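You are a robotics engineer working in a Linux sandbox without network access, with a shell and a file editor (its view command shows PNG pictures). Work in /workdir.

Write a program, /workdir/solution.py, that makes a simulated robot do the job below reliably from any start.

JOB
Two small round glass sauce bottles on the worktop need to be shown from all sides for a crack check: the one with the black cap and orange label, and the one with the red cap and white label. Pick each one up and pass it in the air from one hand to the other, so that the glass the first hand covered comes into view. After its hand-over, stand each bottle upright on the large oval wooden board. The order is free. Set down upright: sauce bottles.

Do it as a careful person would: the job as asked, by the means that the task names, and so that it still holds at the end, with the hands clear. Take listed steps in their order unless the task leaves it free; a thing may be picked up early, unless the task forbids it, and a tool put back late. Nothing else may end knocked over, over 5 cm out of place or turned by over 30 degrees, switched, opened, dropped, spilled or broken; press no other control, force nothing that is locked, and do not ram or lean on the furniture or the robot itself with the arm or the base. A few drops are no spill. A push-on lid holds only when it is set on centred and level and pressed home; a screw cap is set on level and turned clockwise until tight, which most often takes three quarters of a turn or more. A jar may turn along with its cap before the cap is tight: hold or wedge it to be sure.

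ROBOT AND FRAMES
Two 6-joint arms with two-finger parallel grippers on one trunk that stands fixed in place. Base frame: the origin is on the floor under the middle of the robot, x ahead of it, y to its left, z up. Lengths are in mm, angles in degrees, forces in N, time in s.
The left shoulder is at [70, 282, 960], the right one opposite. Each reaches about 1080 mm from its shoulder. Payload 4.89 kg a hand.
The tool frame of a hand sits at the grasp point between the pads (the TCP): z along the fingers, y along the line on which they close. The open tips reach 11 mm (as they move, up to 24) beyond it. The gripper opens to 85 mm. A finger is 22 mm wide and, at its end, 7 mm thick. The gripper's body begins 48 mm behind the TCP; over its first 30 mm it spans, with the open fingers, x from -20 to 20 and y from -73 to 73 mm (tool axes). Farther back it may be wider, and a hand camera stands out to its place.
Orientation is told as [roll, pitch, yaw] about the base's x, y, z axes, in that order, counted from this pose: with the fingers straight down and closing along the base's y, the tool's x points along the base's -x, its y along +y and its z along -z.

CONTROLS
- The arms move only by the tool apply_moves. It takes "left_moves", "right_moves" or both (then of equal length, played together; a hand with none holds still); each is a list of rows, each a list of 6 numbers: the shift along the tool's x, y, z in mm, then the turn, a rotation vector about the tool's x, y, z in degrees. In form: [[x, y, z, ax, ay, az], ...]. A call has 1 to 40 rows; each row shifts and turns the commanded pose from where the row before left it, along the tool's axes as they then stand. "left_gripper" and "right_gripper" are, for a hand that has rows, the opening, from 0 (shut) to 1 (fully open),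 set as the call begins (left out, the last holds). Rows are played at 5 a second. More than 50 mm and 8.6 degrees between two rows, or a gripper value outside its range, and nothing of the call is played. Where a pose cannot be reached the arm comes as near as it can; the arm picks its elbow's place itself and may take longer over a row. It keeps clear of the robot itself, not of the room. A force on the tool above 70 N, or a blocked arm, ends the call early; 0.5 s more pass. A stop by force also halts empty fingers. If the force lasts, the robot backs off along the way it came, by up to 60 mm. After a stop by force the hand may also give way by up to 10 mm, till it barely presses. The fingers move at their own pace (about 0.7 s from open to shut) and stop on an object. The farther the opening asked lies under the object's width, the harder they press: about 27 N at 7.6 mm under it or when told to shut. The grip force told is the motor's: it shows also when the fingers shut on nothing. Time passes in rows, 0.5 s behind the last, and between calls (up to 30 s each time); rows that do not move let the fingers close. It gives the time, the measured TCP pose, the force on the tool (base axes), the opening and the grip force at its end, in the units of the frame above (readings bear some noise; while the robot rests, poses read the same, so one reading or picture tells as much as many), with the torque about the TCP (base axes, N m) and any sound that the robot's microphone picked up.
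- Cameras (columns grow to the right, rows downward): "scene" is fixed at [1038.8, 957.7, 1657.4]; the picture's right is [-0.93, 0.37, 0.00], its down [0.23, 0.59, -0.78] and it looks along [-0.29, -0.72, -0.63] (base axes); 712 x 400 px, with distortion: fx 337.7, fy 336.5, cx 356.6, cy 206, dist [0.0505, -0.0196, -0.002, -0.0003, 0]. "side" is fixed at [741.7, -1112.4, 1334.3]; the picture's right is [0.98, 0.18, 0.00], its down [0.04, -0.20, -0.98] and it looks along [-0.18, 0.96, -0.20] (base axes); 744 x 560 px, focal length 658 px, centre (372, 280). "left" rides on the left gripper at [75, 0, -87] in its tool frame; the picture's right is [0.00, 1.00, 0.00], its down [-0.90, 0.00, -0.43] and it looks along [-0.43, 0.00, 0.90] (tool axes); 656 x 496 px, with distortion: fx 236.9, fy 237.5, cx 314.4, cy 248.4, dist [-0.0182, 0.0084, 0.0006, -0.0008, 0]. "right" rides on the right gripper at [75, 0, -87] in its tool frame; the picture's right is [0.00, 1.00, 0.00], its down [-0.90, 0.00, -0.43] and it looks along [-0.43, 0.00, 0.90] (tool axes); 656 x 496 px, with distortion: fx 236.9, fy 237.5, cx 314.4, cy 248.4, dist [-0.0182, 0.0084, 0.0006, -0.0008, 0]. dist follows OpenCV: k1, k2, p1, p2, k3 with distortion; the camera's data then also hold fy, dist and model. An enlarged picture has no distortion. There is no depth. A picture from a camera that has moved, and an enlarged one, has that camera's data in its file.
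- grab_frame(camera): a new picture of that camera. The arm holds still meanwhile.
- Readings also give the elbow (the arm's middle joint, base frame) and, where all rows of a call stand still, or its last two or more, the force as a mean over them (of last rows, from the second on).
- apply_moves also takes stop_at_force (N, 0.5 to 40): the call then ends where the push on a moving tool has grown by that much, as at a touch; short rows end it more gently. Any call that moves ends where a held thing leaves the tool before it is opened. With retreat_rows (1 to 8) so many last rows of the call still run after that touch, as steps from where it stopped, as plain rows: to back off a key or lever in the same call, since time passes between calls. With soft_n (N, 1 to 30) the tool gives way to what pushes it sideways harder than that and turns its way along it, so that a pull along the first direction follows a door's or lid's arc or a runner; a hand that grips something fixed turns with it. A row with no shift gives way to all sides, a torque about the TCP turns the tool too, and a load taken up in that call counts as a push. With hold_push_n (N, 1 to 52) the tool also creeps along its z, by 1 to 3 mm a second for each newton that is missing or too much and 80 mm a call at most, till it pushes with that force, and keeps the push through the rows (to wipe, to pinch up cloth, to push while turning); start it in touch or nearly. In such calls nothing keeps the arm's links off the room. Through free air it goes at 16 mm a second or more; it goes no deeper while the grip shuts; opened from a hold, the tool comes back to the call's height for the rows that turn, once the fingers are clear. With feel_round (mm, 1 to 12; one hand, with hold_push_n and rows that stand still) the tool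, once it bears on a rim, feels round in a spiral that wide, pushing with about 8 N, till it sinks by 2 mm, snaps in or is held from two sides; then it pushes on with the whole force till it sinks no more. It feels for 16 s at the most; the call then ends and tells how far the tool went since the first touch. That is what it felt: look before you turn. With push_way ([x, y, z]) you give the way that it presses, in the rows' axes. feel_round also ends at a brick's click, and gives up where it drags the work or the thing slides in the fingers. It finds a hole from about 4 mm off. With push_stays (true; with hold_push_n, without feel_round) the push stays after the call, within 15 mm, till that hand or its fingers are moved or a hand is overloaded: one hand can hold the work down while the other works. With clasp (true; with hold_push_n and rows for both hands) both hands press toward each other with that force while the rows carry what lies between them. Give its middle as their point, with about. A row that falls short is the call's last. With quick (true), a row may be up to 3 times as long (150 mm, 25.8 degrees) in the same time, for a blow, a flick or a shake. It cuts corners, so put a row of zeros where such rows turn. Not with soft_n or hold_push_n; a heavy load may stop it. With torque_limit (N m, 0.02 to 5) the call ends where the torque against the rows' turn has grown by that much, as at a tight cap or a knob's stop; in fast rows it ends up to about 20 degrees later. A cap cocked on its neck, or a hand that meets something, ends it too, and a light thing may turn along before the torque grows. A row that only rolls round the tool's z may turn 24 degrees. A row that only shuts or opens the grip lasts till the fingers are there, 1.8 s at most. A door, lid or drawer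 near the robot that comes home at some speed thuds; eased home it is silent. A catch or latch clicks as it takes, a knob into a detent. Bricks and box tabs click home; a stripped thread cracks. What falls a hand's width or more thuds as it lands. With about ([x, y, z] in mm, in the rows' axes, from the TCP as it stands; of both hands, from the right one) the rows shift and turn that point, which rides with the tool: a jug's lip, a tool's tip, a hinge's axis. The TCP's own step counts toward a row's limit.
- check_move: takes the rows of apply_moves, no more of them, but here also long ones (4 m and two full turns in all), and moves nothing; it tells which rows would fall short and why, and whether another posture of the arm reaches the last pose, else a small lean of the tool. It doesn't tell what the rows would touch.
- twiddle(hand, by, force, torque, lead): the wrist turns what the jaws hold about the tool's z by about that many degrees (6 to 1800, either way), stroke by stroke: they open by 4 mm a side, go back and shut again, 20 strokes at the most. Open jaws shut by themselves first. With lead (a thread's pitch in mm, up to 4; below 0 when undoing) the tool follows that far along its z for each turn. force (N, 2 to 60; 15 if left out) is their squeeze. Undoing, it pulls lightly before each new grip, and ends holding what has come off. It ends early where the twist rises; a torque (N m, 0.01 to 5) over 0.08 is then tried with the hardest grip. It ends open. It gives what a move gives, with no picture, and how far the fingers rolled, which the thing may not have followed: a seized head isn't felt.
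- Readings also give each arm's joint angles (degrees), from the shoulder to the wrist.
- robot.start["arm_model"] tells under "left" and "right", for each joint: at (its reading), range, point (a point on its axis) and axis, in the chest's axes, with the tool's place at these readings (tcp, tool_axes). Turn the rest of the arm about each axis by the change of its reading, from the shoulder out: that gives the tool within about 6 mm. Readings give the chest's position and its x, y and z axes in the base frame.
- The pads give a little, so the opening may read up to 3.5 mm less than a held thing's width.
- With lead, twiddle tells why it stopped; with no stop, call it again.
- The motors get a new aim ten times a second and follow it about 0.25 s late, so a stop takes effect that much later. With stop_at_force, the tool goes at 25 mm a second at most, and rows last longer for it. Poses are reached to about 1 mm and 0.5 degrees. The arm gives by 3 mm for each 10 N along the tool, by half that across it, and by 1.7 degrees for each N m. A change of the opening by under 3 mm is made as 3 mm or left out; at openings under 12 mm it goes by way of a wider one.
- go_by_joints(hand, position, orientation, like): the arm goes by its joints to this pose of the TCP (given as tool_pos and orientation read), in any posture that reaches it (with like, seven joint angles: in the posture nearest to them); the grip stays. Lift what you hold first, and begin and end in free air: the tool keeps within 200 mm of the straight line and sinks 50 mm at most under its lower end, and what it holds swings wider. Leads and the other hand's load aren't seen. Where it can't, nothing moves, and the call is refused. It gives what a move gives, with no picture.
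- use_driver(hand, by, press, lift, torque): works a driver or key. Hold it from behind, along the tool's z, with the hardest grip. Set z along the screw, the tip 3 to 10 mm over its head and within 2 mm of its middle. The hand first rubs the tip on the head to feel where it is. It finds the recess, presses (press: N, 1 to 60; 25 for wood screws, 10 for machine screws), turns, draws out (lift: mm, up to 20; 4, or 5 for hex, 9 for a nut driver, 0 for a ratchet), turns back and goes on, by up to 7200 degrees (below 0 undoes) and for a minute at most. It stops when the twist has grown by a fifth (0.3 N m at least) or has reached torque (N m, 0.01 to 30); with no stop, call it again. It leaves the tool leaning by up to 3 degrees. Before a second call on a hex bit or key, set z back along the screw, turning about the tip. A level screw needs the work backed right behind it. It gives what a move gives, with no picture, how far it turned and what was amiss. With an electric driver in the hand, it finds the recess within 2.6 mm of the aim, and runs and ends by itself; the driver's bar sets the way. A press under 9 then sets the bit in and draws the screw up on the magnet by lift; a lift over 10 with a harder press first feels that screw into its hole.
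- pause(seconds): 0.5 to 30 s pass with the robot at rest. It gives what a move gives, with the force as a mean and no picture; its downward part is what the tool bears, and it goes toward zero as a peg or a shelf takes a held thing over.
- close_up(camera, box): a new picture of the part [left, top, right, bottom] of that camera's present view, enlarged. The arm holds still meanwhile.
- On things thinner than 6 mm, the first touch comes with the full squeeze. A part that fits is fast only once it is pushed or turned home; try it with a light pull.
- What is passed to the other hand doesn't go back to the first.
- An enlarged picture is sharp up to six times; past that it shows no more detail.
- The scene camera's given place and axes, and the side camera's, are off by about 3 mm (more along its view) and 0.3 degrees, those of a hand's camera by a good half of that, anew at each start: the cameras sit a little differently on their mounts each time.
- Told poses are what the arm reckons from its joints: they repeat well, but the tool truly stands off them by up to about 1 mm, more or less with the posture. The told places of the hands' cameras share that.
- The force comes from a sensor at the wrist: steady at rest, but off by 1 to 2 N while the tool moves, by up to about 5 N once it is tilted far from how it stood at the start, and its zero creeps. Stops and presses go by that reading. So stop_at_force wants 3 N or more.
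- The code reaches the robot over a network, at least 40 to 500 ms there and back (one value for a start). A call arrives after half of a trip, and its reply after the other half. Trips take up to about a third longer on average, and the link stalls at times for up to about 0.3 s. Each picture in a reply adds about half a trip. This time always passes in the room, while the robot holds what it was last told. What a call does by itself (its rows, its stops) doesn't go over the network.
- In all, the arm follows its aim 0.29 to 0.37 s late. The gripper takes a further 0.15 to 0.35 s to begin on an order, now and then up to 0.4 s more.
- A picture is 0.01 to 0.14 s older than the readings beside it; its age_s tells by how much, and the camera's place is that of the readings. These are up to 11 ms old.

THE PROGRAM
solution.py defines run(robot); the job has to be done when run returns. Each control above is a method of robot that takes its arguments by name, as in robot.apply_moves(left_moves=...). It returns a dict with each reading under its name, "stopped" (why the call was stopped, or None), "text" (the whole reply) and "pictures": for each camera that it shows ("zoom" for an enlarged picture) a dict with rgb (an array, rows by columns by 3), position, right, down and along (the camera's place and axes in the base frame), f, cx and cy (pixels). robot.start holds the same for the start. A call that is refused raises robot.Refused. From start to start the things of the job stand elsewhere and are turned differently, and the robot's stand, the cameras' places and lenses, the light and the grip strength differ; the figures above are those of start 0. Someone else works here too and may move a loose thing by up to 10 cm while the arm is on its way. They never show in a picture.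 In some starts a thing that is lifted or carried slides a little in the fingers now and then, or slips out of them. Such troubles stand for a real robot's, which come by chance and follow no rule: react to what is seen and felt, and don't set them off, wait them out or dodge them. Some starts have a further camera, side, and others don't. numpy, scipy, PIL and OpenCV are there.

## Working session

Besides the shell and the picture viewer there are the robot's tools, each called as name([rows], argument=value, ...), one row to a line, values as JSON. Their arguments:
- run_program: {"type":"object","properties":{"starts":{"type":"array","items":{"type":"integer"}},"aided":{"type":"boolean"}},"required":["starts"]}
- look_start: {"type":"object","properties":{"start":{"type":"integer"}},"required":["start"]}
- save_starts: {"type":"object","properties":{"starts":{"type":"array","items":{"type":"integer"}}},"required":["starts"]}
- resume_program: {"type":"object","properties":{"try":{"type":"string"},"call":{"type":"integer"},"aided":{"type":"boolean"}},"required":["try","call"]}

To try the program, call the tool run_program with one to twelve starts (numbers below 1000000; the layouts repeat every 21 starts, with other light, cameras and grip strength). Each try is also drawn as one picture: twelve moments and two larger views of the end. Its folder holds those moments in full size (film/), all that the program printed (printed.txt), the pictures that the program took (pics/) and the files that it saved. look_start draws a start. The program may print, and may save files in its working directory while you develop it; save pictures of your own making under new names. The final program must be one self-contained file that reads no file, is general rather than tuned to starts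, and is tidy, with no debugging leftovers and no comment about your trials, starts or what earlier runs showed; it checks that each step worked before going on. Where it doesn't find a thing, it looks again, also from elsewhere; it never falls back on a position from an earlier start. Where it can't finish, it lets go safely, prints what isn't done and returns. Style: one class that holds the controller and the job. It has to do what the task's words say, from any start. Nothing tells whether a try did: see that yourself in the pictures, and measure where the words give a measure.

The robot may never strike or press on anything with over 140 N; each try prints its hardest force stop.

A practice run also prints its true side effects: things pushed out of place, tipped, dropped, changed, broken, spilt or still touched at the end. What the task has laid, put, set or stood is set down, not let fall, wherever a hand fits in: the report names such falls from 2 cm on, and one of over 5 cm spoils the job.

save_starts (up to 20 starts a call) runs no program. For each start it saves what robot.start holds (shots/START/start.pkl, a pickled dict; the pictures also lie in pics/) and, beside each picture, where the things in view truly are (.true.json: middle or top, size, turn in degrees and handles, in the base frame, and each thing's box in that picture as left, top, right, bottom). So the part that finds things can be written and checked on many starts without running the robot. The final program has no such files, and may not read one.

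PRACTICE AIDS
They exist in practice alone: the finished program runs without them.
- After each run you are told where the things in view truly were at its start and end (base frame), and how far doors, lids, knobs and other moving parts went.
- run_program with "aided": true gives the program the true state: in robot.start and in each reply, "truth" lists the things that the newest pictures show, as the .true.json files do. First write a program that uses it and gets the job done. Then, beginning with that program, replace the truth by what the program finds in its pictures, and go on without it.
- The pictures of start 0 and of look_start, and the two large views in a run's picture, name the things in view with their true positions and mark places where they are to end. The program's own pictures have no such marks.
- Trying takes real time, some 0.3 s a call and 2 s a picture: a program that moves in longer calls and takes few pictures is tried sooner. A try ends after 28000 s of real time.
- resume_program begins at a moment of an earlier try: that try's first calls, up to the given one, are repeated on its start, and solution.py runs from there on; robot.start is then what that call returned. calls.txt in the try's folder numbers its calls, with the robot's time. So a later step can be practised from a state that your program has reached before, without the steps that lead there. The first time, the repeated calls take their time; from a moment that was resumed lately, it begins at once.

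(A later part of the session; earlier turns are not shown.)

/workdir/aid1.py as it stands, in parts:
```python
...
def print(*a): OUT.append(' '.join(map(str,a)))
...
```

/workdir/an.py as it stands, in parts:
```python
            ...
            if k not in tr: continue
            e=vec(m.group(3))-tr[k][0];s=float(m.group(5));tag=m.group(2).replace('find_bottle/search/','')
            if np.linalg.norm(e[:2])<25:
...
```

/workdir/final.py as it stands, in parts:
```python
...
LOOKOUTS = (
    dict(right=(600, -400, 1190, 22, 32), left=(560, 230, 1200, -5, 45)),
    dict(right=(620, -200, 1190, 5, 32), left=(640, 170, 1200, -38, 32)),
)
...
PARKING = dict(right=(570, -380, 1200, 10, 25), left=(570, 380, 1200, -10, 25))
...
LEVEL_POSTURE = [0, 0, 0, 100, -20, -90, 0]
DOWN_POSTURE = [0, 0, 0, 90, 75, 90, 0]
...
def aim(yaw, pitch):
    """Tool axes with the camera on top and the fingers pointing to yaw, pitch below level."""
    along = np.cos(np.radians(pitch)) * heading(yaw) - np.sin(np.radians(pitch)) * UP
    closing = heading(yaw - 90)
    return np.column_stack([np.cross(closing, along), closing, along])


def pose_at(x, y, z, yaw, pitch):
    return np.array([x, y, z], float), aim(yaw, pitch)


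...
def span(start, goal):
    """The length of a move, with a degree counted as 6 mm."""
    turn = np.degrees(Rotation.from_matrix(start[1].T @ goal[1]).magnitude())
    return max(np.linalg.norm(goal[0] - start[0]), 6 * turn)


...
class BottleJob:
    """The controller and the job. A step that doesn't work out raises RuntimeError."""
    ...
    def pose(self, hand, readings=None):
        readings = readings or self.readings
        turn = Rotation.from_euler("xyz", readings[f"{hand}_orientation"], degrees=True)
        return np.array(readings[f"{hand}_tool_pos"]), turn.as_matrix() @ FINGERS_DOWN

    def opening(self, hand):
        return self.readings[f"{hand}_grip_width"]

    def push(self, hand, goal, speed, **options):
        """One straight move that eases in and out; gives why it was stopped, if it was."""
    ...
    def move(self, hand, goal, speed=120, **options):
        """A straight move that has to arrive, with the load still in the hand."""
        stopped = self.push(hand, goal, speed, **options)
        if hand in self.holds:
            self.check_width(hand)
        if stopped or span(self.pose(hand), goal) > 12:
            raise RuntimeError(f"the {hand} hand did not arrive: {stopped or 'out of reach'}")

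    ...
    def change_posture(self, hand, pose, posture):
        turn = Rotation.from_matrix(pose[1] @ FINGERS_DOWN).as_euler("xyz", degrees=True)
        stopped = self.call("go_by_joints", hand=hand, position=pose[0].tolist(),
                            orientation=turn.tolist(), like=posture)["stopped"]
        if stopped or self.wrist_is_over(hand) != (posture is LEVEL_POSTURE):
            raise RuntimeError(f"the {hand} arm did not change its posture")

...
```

run_program(starts=[0,1,2], aided=true)

```text
start 0: the program ran to its end; ended at 993 s after 377 calls; force stops 0; side effects: brown sauce bottle tipped; picture: runs/012_start0/film.png
truly, at the start (base frame, mm): brown sauce bottle middle [865.0, -184.0, 995.0], turned -145.0 degrees; olive wood board middle [750.0, 280.0, 913.0], turned -177.0 degrees; chilli sauce bottle middle [1006.0, -28.0, 980.0], turned -179.0 degrees
truly, at the end (base frame, mm): brown sauce bottle middle [688.0, -16.0, 948.0], turned -56.0 degrees; olive wood board middle [750.0, 280.0, 913.0], turned -177.0 degrees; chilli sauce bottle middle [790.0, 348.0, 1006.0], turned -86.0 degrees
staged black [771,111,926] yaw 32 left
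Looking again, as the left hand has no clear way.
Looking again, as the left hand has no clear way.
Looking again, as the left hand has no clear way.
Looking again, as no bottle that is left can be seen and reached.
Looking again, as no bottle that is left can be seen and reached.
Looking again, as no bottle that is left can be seen and reached.
Looking again, as no bottle that is left can be seen and reached.
Looking again, as the left hand has no clear way.
Looking again, as the left hand has no clear way.
Looking again, as the left hand has no clear way.
Looking again, as the right hand has no clear way.
The chilli sauce bottle was handed over and stands on the board.
Not done: the brown sauce bottle was neither handed over nor stood on the board.

start 1: the program ran to its end; ended at 806 s after 381 calls; force stops 0; side effects: brown sauce bottle tipped; picture: runs/012_start1/film.png
truly, at the start (base frame, mm): brown sauce bottle middle [832.0, -121.0, 995.0], turned -125.0 degrees; olive wood board middle [704.0, 261.0, 913.0], turned 2.0 degrees; chilli sauce bottle middle [1024.0, -73.0, 980.0], turned -92.0 degrees
truly, at the end (base frame, mm): brown sauce bottle middle [597.0, 424.0, 949.0], turned 9.0 degrees; olive wood board middle [704.0, 261.0, 913.0], turned 2.0 degrees; chilli sauce bottle middle [1024.0, -73.0, 980.0], turned -92.0 degrees
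staged black [728,258,926] yaw 40 right
Looking again, as go_by_joints was refused: it found no way there; nothing moved.
Looking again, as the left hand has no clear way.
Looking again, as the left hand has no clear way.
Looking again, as the left hand has no clear way.
Looking again, as go_by_joints was refused: it found no way there; nothing moved.
Looking again, as the left hand has no clear way.
Looking again, as the right hand has no clear way.
Looking again, as the left hand does not hold the brown sauce bottle by its body.
Looking again, as the brown sauce bottle is not where it was.
Looking again, as go_by_joints was refused: it found no way there; nothing moved.
Looking again, as the left hand has no clear way.
Looking again, as the right hand has no clear way.
Not done: the chilli sauce bottle was neither handed over nor stood on the board.
Not done: the brown sauce bottle was neither handed over nor stood on the board.

start 2: the program ran to its end; ended at 265 s after 112 calls; force stops 0; side effects: brown sauce bottle tipped; picture: runs/012_start2/film.png
truly, at the start (base frame, mm): brown sauce bottle middle [940.0, -211.0, 995.0], turned -165.0 degrees; olive wood board middle [767.0, 184.0, 913.0], turned -179.0 degrees; chilli sauce bottle middle [1026.0, -128.0, 980.0], turned 52.0 degrees
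truly, at the end (base frame, mm): brown sauce bottle middle [595.0, -416.0, 922.0], turned 99.0 degrees; olive wood board middle [767.0, 184.0, 913.0], turned -179.0 degrees; chilli sauce bottle middle [1026.0, -128.0, 980.0], turned 52.0 degrees
staged black [790,56,926] yaw 56 left
Looking again, as go_by_joints was refused: it found no way there; nothing moved.
Looking again, as the right hand has no clear way.
Looking again, as the right hand has no clear way.
Looking again, as the right hand has no clear way.
Looking again, as the right hand has no clear way.
Looking again, as the right hand has no clear way.
Looking again, as the right hand has no clear way.
Looking again, as the right hand has no clear way.
Looking again, as the right hand has no clear way.
Looking again, as the right hand has no clear way.
Looking again, as the right hand has no clear way.
Looking again, as the right hand has no clear way.
Not done: the chilli sauce bottle was neither handed over nor stood on the board.
Not done: the brown sauce bottle was neither handed over nor stood on the board.
```

```bash
cd /workdir; sh_(){ sed -n '/=== staged/,$p' $1/log.txt | sed 's/ ol\[[^ ]*//; s/find_bottle\/search\///; s/ F\[[^]]*\]//g' | head -$2 | cut -c1-190; }; sh_ runs/012_start0 48; echo; sh_ runs/012_start2 200 | grep -A8 -B8 -m1 '!!!'
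```

```text
=== staged
40 69.4 travel/travel_both/confirm: br[688,-17,948]t90 ch[1006,-28,900]t0 | R[650,-174,1200] w84.8 f0 | L[571,380,1200] w85.1 f0 
41 72.0 travel/travel_both/confirm: br[688,-17,948]t90 ch[1006,-28,900]t0 | R[650,-174,1200] w84.8 f0 | L[638,145,1200] w85.1 f0 
    fit red find_again/confirm [1002,-26,900] lean [0,0] 4.05
    fit red find_again/confirm [995,-25,904] lean [0,0] 2.59
44 74.4 travel/travel_both/confirm: br[688,-17,948]t90 ch[1006,-28,900]t0 | R[650,-173,1200] w84.8 f0 | L[528,217,1200] w85.1 f0 
45 76.4 travel/travel_both/confirm: br[688,-17,948]t90 ch[1006,-28,900]t0 | R[506,-87,1200] w84.8 f0 | L[528,217,1200] w85.1 f0 
    fit black find_again/confirm [849,80,930] lean [0,0] -1.95
    fit black find_again/confirm [884,37,896] lean [0,0] -2.07
48 80.3 travel/travel_both/look_from: br[688,-17,948]t90 ch[1006,-28,900]t0 | R[599,-400,1191] w84.8 f0 | L[528,217,1200] w85.1 f0 
49 82.3 travel/travel_both/look_from: br[688,-17,948]t90 ch[1006,-28,900]t0 | R[599,-400,1190] w84.8 f0 | L[560,230,1200] w85.1 f0 
52 85.0 travel/travel_both/look_from: br[688,-17,948]t90 ch[1006,-28,900]t0 | R[599,-400,1190] w84.8 f0 | L[640,170,1200] w85.1 f0 
53 87.1 travel/travel_both/look_from: br[688,-17,948]t90 ch[1006,-28,900]t0 | R[621,-200,1189] w84.8 f0 | L[640,171,1200] w85.1 f0 
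    board [748,270,2] 0.45
    fit black survey [561,542,901] lean [0,0] 0.23
    fit black survey [564,639,900] lean [0,0] 0.10
    fit black survey [560,397,904] lean [0,0] 0.19
57 94.1 travel/travel_both/look_from: br[688,-17,948]t90 ch[1006,-28,900]t0 | R[621,-561,1190] w84.8 f0 | L[640,170,1200] w85.1 f0 
58 96.9 travel/travel_both/look_from: br[688,-17,948]t90 ch[1006,-28,900]t0 | R[621,-560,1190] w84.8 f0 | L[600,460,1200] w85.1 f0 
61 100.0 travel/travel_both/look_from: br[688,-17,948]t90 ch[1006,-28,900]t0 | R[620,-561,1190] w84.8 f0 | L[500,190,1200] w85.1 f0 
62 103.5 travel/travel_both/look_from: br[688,-17,948]t90 ch[1006,-28,900]t0 | R[499,-190,1199] w84.8 f0 | L[500,190,1200] w85.1 f0 
    board [749,270,2] 0.47
    fit black survey [567,622,896] lean [0,0] 0.10
    fit black survey [569,-643,904] lean [0,0] 0.12
    fit black survey [563,536,898] lean [0,0] 0.21
    fit black survey [598,-44,933] lean [54,18] 0.46
    fit black survey [686,572,922] lean [-5,-56] 0.55
    fit black survey [783,22,949] lean [-54,-16] 0.33
!!! RuntimeError: the left hand has no clear way
66 135.9 travel/travel_both/confirm: br[688,-17,948]t90 ch[1006,-28,900]t0 | R[650,-173,1199] w84.8 f0 | L[500,190,1200] w85.1 f0 
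67 137.7 travel/travel_both/confirm: br[688,-17,948]t90 ch[1006,-28,900]t0 | R[650,-173,1200] w84.8 f0 | L[639,147,1200] w85.1 f0 
    fit red find_again/confirm [1002,-26,900] lean [0,0] 4.01
    fit red find_again/confirm [995,-25,904] lean [0,0] 2.67
70 142.1 travel/travel_both/confirm: br[688,-17,948]t90 ch[1006,-28,900]t0 | R[650,-173,1200] w84.8 f0 | L[556,540,1201] w85.1 f0 
71 145.7 travel/travel_both/confirm: br[688,-17,948]t90 ch[1006,-28,900]t0 | R[402,122,1200] w84.8 f0 | L[556,540,1201] w85.1 f0 
    fit black find_again/confirm [706,593,912] lean [-4,-55] 1.24
    fit black find_again/confirm [715,601,914] lean [-5,-55] 1.33
74 154.5 travel/travel_both/look_from: br[688,-17,948]t90 ch[1006,-28,900]t0 | R[602,-399,1190] w84.8 f0 | L[556,540,1201] w85.1 f0 
75 157.5 travel/travel_both/look_from: br[688,-17,948]t90 ch[1006,-28,900]t0 | R[602,-399,1190] w84.8 f0 | L[560,230,1199] w85.1 f0 
78 160.2 travel/travel_both/look_from: br[688,-17,948]t90 ch[1006,-28,900]t0 | R[602,-399,1190] w84.8 f0 | L[641,171,1200] w85.1 f0 
79 162.4 travel/travel_both/look_from: br[688,-17,948]t90 ch[1006,-28,900]t0 | R[620,-200,1190] w84.8 f0 | L[641,171,1200] w85.1 f0 
    board [748,271,3] 0.46
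    fit black survey [561,410,900] lean [0,0] 0.27
    fit black survey [566,544,903] lean [0,0] 0.26
    fit black survey [562,488,902] lean [0,0] 0.25
83 169.5 travel/travel_both/look_from: br[688,-17,948]t90 ch[1006,-28,900]t0 | R[619,-560,1192] w84.8 f0 | L[641,171,1200] w85.1 f0 
84 172.2 travel/travel_both/look_from: br[688,-17,948]t90 ch[1006,-28,900]t0 | R[619,-560,1192] w84.8 f0 | L[600,460,1199] w85.1 f0 
87 175.3 travel/travel_both/look_from: br[688,-17,948]t90 ch[1006,-28,900]t0 | R[619,-560,1192] w84.8 f0 | L[500,190,1201] w85.1 f0 

    fit black find_again/approach [814,-27,946] lean [-48,-31] 3.74
87 201.8 approach/pick: br[734,-77,949]t90 ch[1026,-128,900]t0 | R[740,-76,948] w72.5 f0 | L[528,145,1200] w85.3 f0 
    fit black approach/pick [812,-27,943] lean [-48,-32] 2.84
89 204.9 grip/pick: br[735,-79,949]t90 ch[1026,-128,900]t0 | R[740,-76,949] w44.7 f36 | L[528,145,1200] w85.3 f0 
90 206.7 pick: br[735,-79,978]t90 ch[1026,-128,900]t0 | R[740,-76,978] w44.7 f36 | L[528,145,1200] w85.3 f0 
    fit black check_hold/pick [815,-29,972] lean [-48,-32] 2.49
92 210.4 pick: br[736,-79,1119]t90 ch[1026,-128,900]t0 | R[740,-76,1118] w44.7 f35 | L[527,145,1200] w85.3 f0 
93 216.7 travel/pick: br[596,-421,1250]t90 ch[1026,-128,900]t0 | R[601,-420,1250] w44.7 f35 | L[527,145,1200] w85.3 f0 
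!!! RuntimeError: go_by_joints was refused: it found no way there; nothing moved
94 231.8 lower/let_go/let_go: br[596,-421,923]t90 ch[1026,-128,900]t0 | R[601,-420,923] w44.7 f35 | L[527,145,1200] w85.3 f0 ['stopped in row 34 (right hand): the force on the tool changed b
95 233.3 lower/let_go/let_go: br[595,-421,923]t90 ch[1026,-128,900]t0 | R[601,-420,923] w44.7 f35 | L[527,145,1200] w85.3 f0 ['stopped in row 3 (right hand): the force on the tool changed by
96 235.1 grip/release/let_go/let_go: br[595,-416,922]t90 ch[1026,-128,900]t0 | R[601,-420,923] w85.3 f0 | L[527,145,1200] w85.3 f0 
97 237.7 release/let_go/let_go: br[595,-416,922]t90 ch[1026,-128,900]t0 | R[601,-420,1043] w85.3 f0 | L[527,145,1200] w85.3 f0 
!!! RuntimeError: the right hand has no clear way
98 240.6 let_go/let_go: br[595,-416,922]t90 ch[1026,-128,900]t0 | R[600,-420,1164] w85.3 f0 | L[527,145,1200] w85.3 f0 
99 244.4 change_posture/turn_wrists_over: br[595,-416,922]t90 ch[1026,-128,900]t0 | R[600,-400,1190] w85.3 f0 | L[527,145,1200] w85.3 f0 
100 246.2 travel/travel_both/confirm: br[595,-416,922]t90 ch[1026,-128,900]t0 | R[600,-400,1190] w85.3 f0 | L[617,104,1200] w85.3 f0 
```

```bash
cd /workdir; sed -n 92,96p runs/012_start2/calls.txt | cut -c1-200; cp solution.py keep_dbg.py; cat final.py > solution.py; cat >> solution.py <<'E'

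def run(robot):
    J=BottleJob.__new__(BottleJob);J.robot=robot;J.readings=dict(robot.start);J.holds={}
    q=lambda:J.readings['right_joint angles']
    print(q())
    J.move('right',(np.array([600,-420,1250.]),aim(166,90)),200);print(q())
    for name,goal,like in (('lvl',pose_at(600,-420,1250,0,0),LEVEL_POSTURE),('lvl',pose_at(620,-420,1190,0,15),LEVEL_POSTURE),('lvl',pose_at(*LOOKOUTS[0]['right']),LEVEL_POSTURE),
        ('down',(np.array([600,-420,1250.]),aim(166,90)),DOWN_POSTURE),('lvl',pose_at(*PARKING['right']),LEVEL_POSTURE),('down',(np.array([600,-420,1250.]),aim(166,90)),DOWN_POSTURE),('down',(np.array([550,-420,1200.]),aim(166,90)),DOWN_POSTURE)):
        try: J.change_posture('right',goal,like);print(name,goal[0],'ok',q(),J.readings['time_s'],J.opening('right'))
        except RuntimeError as e: print(name,goal[0],e)
E
```

```text
92 210.4 s apply_moves
93 216.7 s apply_moves
94 231.8 s apply_moves
95 233.3 s apply_moves
96 235.1 s apply_moves
```

resume_program(try="runs/012_start2", call=93)

```text
start 2: the program ran to its end; ended at 224 s after 8 calls; force stops 0; side effects: brown sauce bottle tipped; brown sauce bottle is still touched; picture: runs/013_start2/film.png
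truly, at the start (base frame, mm): brown sauce bottle middle [940.0, -211.0, 995.0], turned -165.0 degrees; olive wood board middle [767.0, 184.0, 913.0], turned -179.0 degrees; chilli sauce bottle middle [1026.0, -128.0, 980.0], turned 52.0 degrees
truly, at the end (base frame, mm): brown sauce bottle middle [545.0, -419.0, 1200.0], turned 69.0 degrees; olive wood board middle [767.0, 184.0, 913.0], turned -179.0 degrees; chilli sauce bottle middle [1026.0, -128.0, 980.0], turned 52.0 degrees
[-14.4, 6.5, 0.0, 67.3, 73.7, 89.9, -21.3]
[-14.3, 6.3, 0.0, 67.6, 73.9, 90.0, -0.4]
lvl [ 600. -420. 1250.] go_by_joints was refused: it found no way there; nothing moved
lvl [ 620. -420. 1190.] go_by_joints was refused: it found no way there; nothing moved
lvl [ 600. -400. 1190.] go_by_joints was refused: it found no way there; nothing moved
down [ 600. -420. 1250.] ok [-14.3, 6.3, 0.0, 67.6, 73.9, 90.0, -0.4] 220.8 44.7
lvl [ 570. -380. 1200.] go_by_joints was refused: it found no way there; nothing moved
down [ 600. -420. 1250.] ok [-14.3, 6.3, 0.0, 67.6, 73.9, 90.0, -0.4] 222.4 44.7
down [ 550. -420. 1200.] ok [-15.8, -2.3, 0.0, 84.0, 81.8, 90.1, -1.9] 223.8 44.7
```

```bash
cd /workdir; cat final.py > solution.py; cat >> solution.py <<'E'

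def run(robot):
    import warnings;warnings.simplefilter('ignore')
    J=BottleJob.__new__(BottleJob);J.robot=robot;J.readings=dict(robot.start);J.holds={}
    q=lambda:[round(x) for x in J.readings['right_joint angles']]
    goals=[pose_at(*LOOKOUTS[0]['right']),pose_at(620,-420,1190,0,0),pose_at(600,-400,1100,40,20)]
    def attempt():
        for i,g in enumerate(goals):
            try: J.change_posture('right',g,LEVEL_POSTURE);print('   goal',i,'ok',q(),J.opening('right'));return True
            except RuntimeError as e: print('   goal',i,str(e)[-40:])
    for st in ((600,-420,1164,166,90),(450,-500,1220,180,90),(600,-420,1164,90,90),(600,-420,1164,30,90),(600,-420,1164,30,50),(600,-420,1164,50,10)):
        J.push('right',pose_at(*st),200);print(st,q())
        if attempt(): return
E
```

```text
(no output)
```

resume_program(try="runs/012_start2", call=93)

```text
start 2: the program ran to its end; ended at 243 s after 24 calls; force stops 0; side effects: brown sauce bottle is still touched; picture: runs/014_start2/film.png
truly, at the start (base frame, mm): brown sauce bottle middle [940.0, -211.0, 995.0], turned -165.0 degrees; olive wood board middle [767.0, 184.0, 913.0], turned -179.0 degrees; chilli sauce bottle middle [1026.0, -128.0, 980.0], turned 52.0 degrees
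truly, at the end (base frame, mm): brown sauce bottle middle [600.0, -420.0, 1169.0], turned -129.0 degrees; olive wood board middle [767.0, 184.0, 913.0], turned -179.0 degrees; chilli sauce bottle middle [1026.0, -128.0, 980.0], turned 52.0 degrees
(600, -420, 1164, 166, 90) [-14, 4, 0, 83, 87, 90, 0]
   goal 0 ed: it found no way there; nothing moved
   goal 1 ed: it found no way there; nothing moved
   goal 2 ed: it found no way there; nothing moved
(450, -500, 1220, 180, 90) [-31, -14, 0, 91, 77, 90, -31]
   goal 0 ed: it found no way there; nothing moved
   goal 1 ed: it found no way there; nothing moved
   goal 2 ed: it found no way there; nothing moved
(600, -420, 1164, 90, 90) [-14, 4, 0, 83, 87, 90, 76]
   goal 0 ed: it found no way there; nothing moved
   goal 1 ed: it found no way there; nothing moved
   goal 2 ed: it found no way there; nothing moved
(600, -420, 1164, 30, 90) [-14, 4, 0, 82, 86, 90, 136]
   goal 0 ed: it found no way there; nothing moved
   goal 1 ed: it found no way there; nothing moved
   goal 2 ed: it found no way there; nothing moved
(600, -420, 1164, 30, 50) [-30, -12, 0, 112, 123, 56, 127]
   goal 0 ed: it found no way there; nothing moved
   goal 1 ed: it found no way there; nothing moved
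   goal 2 ed: it found no way there; nothing moved
(600, -420, 1164, 50, 10) [-44, -7, 0, 118, 90, 11, 69]
   goal 0 ed: it found no way there; nothing moved
   goal 1 ed: it found no way there; nothing moved
   goal 2 ed: it found no way there; nothing moved
```

```bash
cd /workdir; cat final.py > solution.py; cat >> solution.py <<'E'

def run(robot):
    J=BottleJob.__new__(BottleJob);J.robot=robot;J.readings=dict(robot.start);J.holds={}
    AIMS=((0,0),(46,-15),(46,90),(166,90))
    def go(h,side,aims):
        for y,p in aims:
            g=pose_at(600,-420*side,1230,side*y,p);st=J.push(h,g,200)
            print(h,y,p,[round(x) for x in J.readings[h+'_joint angles']],st,round(span(J.pose(h),g),1),J.readings['time_s'],J.opening(h))
    J.push('left',pose_at(*PARKING['left']),230)
    go('right',1,AIMS[::-1]);go('right',1,AIMS[1:]);go('right',1,AIMS[-2::-1])
    go('left',-1,AIMS);go('left',-1,AIMS[-2::-1])
E
```

```text
(no output)
```

resume_program(try="runs/012_start2", call=93)

```text
start 2: the program ran to its end; ended at 305 s after 18 calls; force stops 0; side effects: brown sauce bottle is still touched; picture: runs/015_start2/film.png
truly, at the start (base frame, mm): brown sauce bottle middle [940.0, -211.0, 995.0], turned -165.0 degrees; olive wood board middle [767.0, 184.0, 913.0], turned -179.0 degrees; chilli sauce bottle middle [1026.0, -128.0, 980.0], turned 52.0 degrees
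truly, at the end (base frame, mm): brown sauce bottle middle [600.0, -420.0, 1235.0], turned -180.0 degrees; olive wood board middle [767.0, 184.0, 913.0], turned -179.0 degrees; chilli sauce bottle middle [1026.0, -128.0, 980.0], turned 52.0 degrees; dish brush middle [780.0, 720.0, 920.0], turned -90.0 degrees
right 166 90 [-14, 6, 0, 71, 77, 90, 0] None 0.8 221.4 44.7
right 46 90 [-14, 6, 0, 71, 77, 90, 120] None 1.8 228.2 44.7
right 46 -15 [-43, -6, 0, 128, 118, -15, 85] None 1.4 234.1 44.7
right 0 0 [-27, -17, 0, 112, 5, -63, 0] None 0.6 237.5 44.7
right 46 -15 [-43, -6, 0, 128, 117, -15, 85] None 1.3 241.0 44.7
right 46 90 [-14, 6, 0, 72, 77, 90, 120] None 1.9 247.0 44.7
right 166 90 [-14, 6, 0, 71, 77, 90, 0] None 1.9 253.8 44.7
right 46 90 [-14, 6, 0, 71, 77, 90, 119] None 3.7 260.6 44.7
right 46 -15 [-43, -6, 0, 128, 116, -15, 84] None 2.7 266.6 44.7
right 0 0 [-27, -17, 0, 112, 5, -63, 0] None 0.8 270.0 44.7
left 0 0 [-26, -17, 0, 112, 5, -64, 0] None 2.5 272.4 85.3
left 46 -15 [-43, -6, 0, 128, 118, -15, 85] None 1.0 275.8 85.3
left 46 90 [-14, 6, 0, 71, 77, 90, 120] None 1.5 281.7 85.3
left 166 90 [-14, 6, 0, 71, 77, 90, 0] None 2.0 288.5 85.3
left 46 90 [-14, 6, 0, 71, 77, 90, 120] None 2.1 295.2 85.3
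left 46 -15 [-43, -6, 0, 128, 118, -15, 86] None 1.8 301.2 85.3
left 0 0 [-27, -17, 0, 112, 6, -63, 0] None 1.2 304.6 85.3
```

```bash
cd /workdir && cat build.sh && wc -l src/*.py && cat src/a_head.py src/b_vision.py
```

```text
cd /workdir; cat src/a_head.py src/b_vision.py src/c_geom.py src/d_job.py > final.py
if [ "$1" = final ]; then cp final.py solution.py; else cat final.py src/z_debug.py $1 > solution.py; fi
python3 -c "import solution"
   57 src/a_head.py
  228 src/b_vision.py
  149 src/c_geom.py
  558 src/d_job.py
   20 src/h_topple.py
   32 src/z_debug.py
 1044 total
"""Pass two sauce bottles from hand to hand and stand them on the oval board.

One hand takes a bottle by its upper body, the other takes it over by its lower
body and sets it down. Things are found by fitting their outline and colours to
the pictures. Lengths are in mm, angles in degrees.
"""
from contextlib import suppress
from itertools import product
from types import SimpleNamespace

import cv2
import numpy as np
from scipy.spatial.transform import Rotation

UP = np.array([0.0, 0.0, 1.0])
FLAT = np.array([1.0, 1.0, 0.0])
HANDS = ("right", "left")

WORKTOP = 900.0
BOARD_TOP = 926.0
BOARD_HALF = np.array([330.0, 151.0])
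WORK_AREA = (560, -650), (1110, 650)
CAP_RADIUS, CAP_HEIGHT = 14.9, 24.0

# Heights over the foot: where the round body ends, the top, and the two places to grip.
BOTTLES = (
    dict(name="chilli sauce bottle", cap="red", radius=25.0, body=100.0, top=160.0,
         upper_grip=78.0, lower_grip=33.0),
    dict(name="brown sauce bottle", cap="black", radius=23.0, body=120.0, top=190.0,
         upper_grip=90.0, lower_grip=42.0),
)

# Pairs of places (x, y, z, yaw, pitch) from which a hand's camera overlooks the worktop.
LOOKOUTS = (
    dict(right=(600, -400, 1190, 22, 32), left=(560, 230, 1200, -5, 45)),
    dict(right=(620, -200, 1190, 5, 32), left=(640, 170, 1200, -38, 32)),
)
OTHER_LOOKOUTS = (
    dict(right=(620, -560, 1190, 10, 30), left=(600, 460, 1200, 0, 30)),
    dict(right=(500, -190, 1200, 15, 38), left=(500, 190, 1200, -15, 38)),
)
PARKING = dict(right=(570, -380, 1200, 10, 25), left=(570, 380, 1200, -10, 25))


# Postures: the wrist turned over for a level hand with its camera on top, and the plain one.
LEVEL_POSTURE = [0, 0, 0, 100, -20, -90, 0]
DOWN_POSTURE = [0, 0, 0, 90, 75, 90, 0]
CHANGEOVER = dict(right=(600, -420, 1250), left=(600, 420, 1250))  # free air to change between them

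FULL_OPENING = 85.0
CARRY_HEIGHT = BOARD_TOP + 42  # of a carried bottle's foot
OVERPASS = 1210.0              # a hand at this height passes over the bottles
TAKING_PITCH = 22.0            # lets the lower hand's housing clear the board
FAIR_MATCH, SURE_MATCH = 1.0, 1.6  # scores of a bottle
BOARD_MATCH = 0.12
ROUNDS = 12


# ------------------------------------------------------------------ pictures

def unit(vectors):
    return vectors / np.linalg.norm(vectors, axis=-1, keepdims=True)


def ramp(values, zero, one):
    return np.clip((values - zero) / (one - zero), 0, 1)


def project(picture, points):
    """Pixel places of points in the base frame; those behind the camera fall far outside."""
    rays = points - picture["position"]
    depth = np.maximum(rays @ picture["along"], 1.0)
    x, y = rays @ picture["right"] / depth, rays @ picture["down"] / depth
    if "dist" in picture:
        k1, k2, p1, p2, k3 = picture["dist"]
        r2 = np.minimum(x * x + y * y, 4.0)
        gain = 1 + r2 * (k1 + r2 * (k2 + r2 * k3))
        x, y = (x * gain + 2 * p1 * x * y + p2 * (r2 + 2 * x * x),
                y * gain + 2 * p2 * x * y + p1 * (r2 + 2 * y * y))
    return np.stack([picture["cx"] + picture["f"] * x,
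                     picture["cy"] + picture.get("fy", picture["f"]) * y], axis=-1)


def frame_box(picture, spheres):
    """The part of a picture that frames the spheres, or None if that is most of it."""
    pixels, size = project(picture, spheres[:, :3]), np.array(picture["rgb"].shape[1::-1])
    distances = np.linalg.norm(spheres[:, :3] - picture["position"], axis=1)
    margin = np.max(1.2 * spheres[:, 3] * picture["f"] / distances) + 10
    half = np.max((np.ptp(pixels, axis=0) / 2 + margin) / size) * size
    if half[0] > 0.4 * size[0]:
        return None
    middle = np.clip((pixels.min(0) + pixels.max(0)) / 2, half, size - half)
    return np.concatenate([middle - half, middle + half]).astype(int).tolist()


def sample(layer, pixels):
    """Values of a layer at pixel places. Layers are zero along their border."""
    columns = np.clip(pixels[..., 0] + 0.5, 0, layer.shape[1] - 1).astype(int)
    rows = np.clip(pixels[..., 1] + 0.5, 0, layer.shape[0] - 1).astype(int)
    return layer[rows, columns]


def make_view(picture, hidden=()):
    """Edge and colour layers of a picture, blank in the hulls of the hidden point sets."""
    rgb = cv2.GaussianBlur(picture["rgb"].astype(np.float32), (0, 0), 1.0)
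    seen = np.zeros(rgb.shape[:2], np.float32)
    seen[2:-2, 2:-2] = 1
    for points in hidden:
        cv2.fillConvexPoly(seen, cv2.convexHull(project(picture, points).astype(np.int32)), 0)

    # Each edge is kept as a vector at twice its angle, so that its polarity drops out.
    level = np.log(rgb + 20)
    dx, dy = cv2.Scharr(level, -1, 1, 0) / 32, cv2.Scharr(level, -1, 0, 1) / 32
    xx, yy, xy = (dx * dx).sum(2), (dy * dy).sum(2), (dx * dy).sum(2)
    scale = np.sqrt((xx + yy + 1e-9) * (cv2.dilate(xx + yy, np.ones((5, 5))) + 0.04 ** 2))
    edges = np.dstack([(xx - yy) / scale, 2 * xy / scale]) * seen[..., None]

    # Brightness is taken relative to the wood, which evens out the exposure.
    red, green, blue = (rgb + 4).transpose(2, 0, 1)
    hue = green / red
    woody = ramp(hue, 0.3, 0.38) * ramp(hue, 0.85, 0.75) * ramp(blue / green, 0.7, 0.55)
    light = np.maximum(red, green) / (np.median(red[woody > 0.9]) if woody.mean() > 0.03 else 120)
    layers = dict(red=ramp(hue, 0.42, 0.28) * ramp(light, 0.5, 0.8),
                  black=ramp(light, 0.9, 0.6) * ramp(blue / red, 0.4, 0.6) * ramp(hue, 0.55, 0.7),
                  dark=ramp(light, 0.75, 0.45),
                  wood=woody * ramp(light, 0.3, 0.55),
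                  woody=woody, hue=np.log(hue))
    return SimpleNamespace(picture=picture, seen=seen, edges=edges, blurred={},
                           **{name: layer * seen for name, layer in layers.items()})


def bottle_cues(view, bottle, feet, axes, blur):
    """For each pose of a bottle, the cues for it in a view: (mean value, share seen)."""
    camera = view.picture["position"]
    eye = ((camera - feet) * axes).sum(1, keepdims=True)
    front = camera - feet - eye * axes
    distance = np.linalg.norm(front, axis=1, keepdims=True)
    front = front / distance
    side = np.cross(axes, front)
    sigma = max(1, round(blur * view.picture["f"] / np.median(distance)))
    if sigma not in view.blurred:
        view.blurred[sigma] = (cv2.GaussianBlur(view.edges, (0, 0), sigma)
                               * view.seen[..., None] * np.sqrt(sigma))

    def surface(height, radius, angle):
        height, radius, angle = (np.atleast_2d(v)[..., None] for v in (height, radius, angle))
        return project(view.picture, feet[:, None] + height * axes[:, None] + radius
                       * (np.cos(angle) * front[:, None] + np.sin(angle) * side[:, None]))

    def edge(*lines):
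        steps = np.concatenate([np.diff(line, axis=1) for line in lines], axis=1)
        middles = np.concatenate([(line[:, 1:] + line[:, :-1]) / 2 for line in lines], axis=1)
        (dx, dy), found = np.moveaxis(steps, 2, 0), sample(view.blurred[sigma], middles)
        agreement = ((dy * dy - dx * dx) * found[..., 0] - 2 * dx * dy * found[..., 1])
        return (agreement / (dx * dx + dy * dy + 1e-9)).mean(1), sample(view.seen, middles).mean(1)

    def flanks(low, low_radius, high, high_radius):
        heights, radii = np.linspace(low, high, 7), np.linspace(low_radius, high_radius, 7)
        slope = (high_radius - low_radius) / (high - low)
        angles = np.arccos(np.clip((radii - slope * (heights - eye)) / distance, -1, 1))
        return edge(surface(heights, radii, angles), surface(heights, radii, -angles))

    def rim(height, radius, far):
        return edge(surface(height, radius, np.linspace(-1.1, 1.1, 8) + np.pi * far))

    def patch(layer, heights, radius, angles):
        heights, angles = (grid.ravel() for grid in np.meshgrid(heights, angles))
        pixels = surface(heights, radius, angles)
        return sample(layer, pixels).mean(1), sample(view.seen, pixels).mean(1)

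    radius, body, top = bottle.radius - 1, bottle.body, bottle.top  # the sauce shows, not the glass
    neck, cap_colour = top - CAP_HEIGHT, getattr(view, bottle.cap)
    cap_heights, face, beside = top - np.array([4, 12, 21]), [-0.7, 0, 0.7], [-1.5, 1.5]
    return dict(
        lower_body=flanks(4, radius, body / 2, radius),
        upper_body=flanks(body / 2, radius, body, radius),
        shoulder=flanks(body + 5, radius - 0.7, neck - 6, 12.7),
        cap_sides=flanks(neck + 2, CAP_RADIUS, top - 3, CAP_RADIUS),
        cap_top=rim(top, CAP_RADIUS - 0.3, eye > top),
        cap_bottom=rim(neck, CAP_RADIUS, eye < neck),
        foot=rim(2, radius - 0.5, eye < 0),
        cap_colour=patch(cap_colour, cap_heights, CAP_RADIUS, face),
        beside_cap=patch(cap_colour, cap_heights, CAP_RADIUS + 7, beside),
        red_body=patch(view.red, [body + 15, body + 25], 18, face),
        sauce=patch(view.dark, np.linspace(84, body, 3), radius, face),
        dark_foot=patch(view.dark, [4], radius, np.linspace(-0.7, 0.7, 5)),
        wood_around=patch(view.wood, [0, 20, 40], radius + 10, beside))


# For each cue: its weight, and the value at which it speaks neither for nor against.
CUES = dict(lower_body=(1.3, 0.3), upper_body=(1.4, 0.3), shoulder=(1.2, 0.3),
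            cap_sides=(1.2, 0.3), cap_top=(1.2, 0.15), cap_bottom=(0.5, 0.05), foot=(1.1, 0.25),
            cap_colour=(0.9, 0.5), beside_cap=(-0.2, 0.4), red_body=(-0.5, 0.3), sauce=(0.5, 0.7),
            dark_foot=(0.5, 0.6), wood_around=(0.3, 0.6))


def bottle_score(views, bottle, feet, axes, blur):
    """Evidence for each pose, as a mean over the views that show it; 2 is a good match."""
    total = shown = 0
    for view in views:
        for name, (value, seen) in bottle_cues(view, bottle, feet, axes, blur).items():
            weight, neutral = CUES[name]
            total = total + weight * (value - neutral * seen)
            shown = shown + seen / len(CUES)
    return total / np.maximum(shown, min(len(views), 2))


def maximise(score, spread, blurs, count):
    """Cross-entropy search round zero for the offsets that score(offsets, blur) likes best."""
    random = np.random.default_rng(0)
    spread = np.asarray(spread, float)
    trials = random.uniform(-1, 1, (4 * count, len(spread))) * spread
    for blur in blurs:
        scores = score(trials, blur)
        best = trials[np.argsort(-scores)[:count // 20]]
        jitter = random.normal(size=(count, len(spread))) * (0.6 * best.std(0) + 0.01 * spread)
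        trials = np.vstack([best, np.clip(np.repeat(best, 20, 0) + jitter, -spread, spread)])
    return best[0], scores.max()


def fit_bottle(views, bottle, foot, axis, shift, lean=(0, 0, 0), pivot=0.0, frame=np.eye(3)):
    """Best (foot, axis, score) near a pose.

    It may shift and lean by so much along the frame's axes; pivot is the height it leans about.
    """
    def poses(offsets):
        axes = unit(axis + offsets[..., 3:] @ frame.T)
        return foot + offsets[..., :3] @ frame.T + pivot * (axis - axes), axes

    finest = 0.7 if len(views) == 1 else 2.0  # two cameras disagree by some millimetres
    best, score = maximise(lambda offsets, blur: bottle_score(views, bottle, *poses(offsets), blur),
                           [*shift, *lean], np.maximum([3, 3, 2, 2, 1.3, 1.3, 0, 0], finest),
                           600 if any(lean) else 200)
    return *poses(best), score


def is_upright(axis):
    return axis[2] > 0.9


def fit_resting(views, bottle, foot, axis):
    """Best (foot, axis, score) near the pose of a bottle that stands or lies."""
    lean = (0, 0, 0) if is_upright(axis) else (0.15, 0.15, 0.04)
    return fit_bottle(views, bottle, foot, axis, (10, 10, 4), lean, bottle.top / 2)


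def find_bottle(views, bottle, feet, axes, count=3):
    """The likeliest distinct poses among the given ones, refined, the best first."""
    parts = np.array_split(np.arange(len(feet)), len(feet) // 5000 + 1)
    scores = np.concatenate([bottle_score(views, bottle, feet[i], axes[i], 3) for i in parts])
    found = []
    for _ in range(count):
        best = np.argmax(scores)
        found.append(fit_resting(views, bottle, feet[best], axes[best]))
        scores[(np.linalg.norm(feet - feet[best], axis=1) < 20) & (axes @ axes[best] > 0.8)] = -np.inf
    return sorted(found, key=lambda pose: -pose[2])


def board_score(views, poses, margin):
    """Evidence for each (x, y, turn): inside its rim the board is yellower than the worktop."""
    angles = np.linspace(0, 2 * np.pi, 60, endpoint=False)
    turn = np.exp(1j * np.radians(poses[:, 2:]))

    def ring(grow):
        local = (BOARD_HALF[1] + grow) * np.cos(angles) + 1j * (BOARD_HALF[0] + grow) * np.sin(angles)
        places = poses[:, :1] + 1j * poses[:, 1:2] + turn * local
        return np.stack([places.real, places.imag, np.full(places.shape, BOARD_TOP)], axis=-1)

    total, inside, outside = 0, ring(-margin), ring(margin)
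    for view in views:
        inner, outer = project(view.picture, inside), project(view.picture, outside)
        step = np.clip((sample(view.hue, inner) - sample(view.hue, outer)) / 0.15, -1, 1)
        total = total + (step * sample(view.woody, inner) * sample(view.woody, outer)).mean(1)
    return total / len(views)


def find_board(views):
    """Best (x, y, turn) of the board, and its score."""
    grid = np.mgrid[600:960:16, -400:620:16, -30:31:10].reshape(3, -1).T.astype(float)
    rough = grid[np.argmax(np.concatenate([board_score(views, part, 22)
                                           for part in np.array_split(grid, 4)]))]
    best, score = maximise(lambda offsets, margin: board_score(views, rough + offsets, margin),
                           (30, 30, 10), (20, 16, 12, 12, 12), 100)
    return rough + best, score
```

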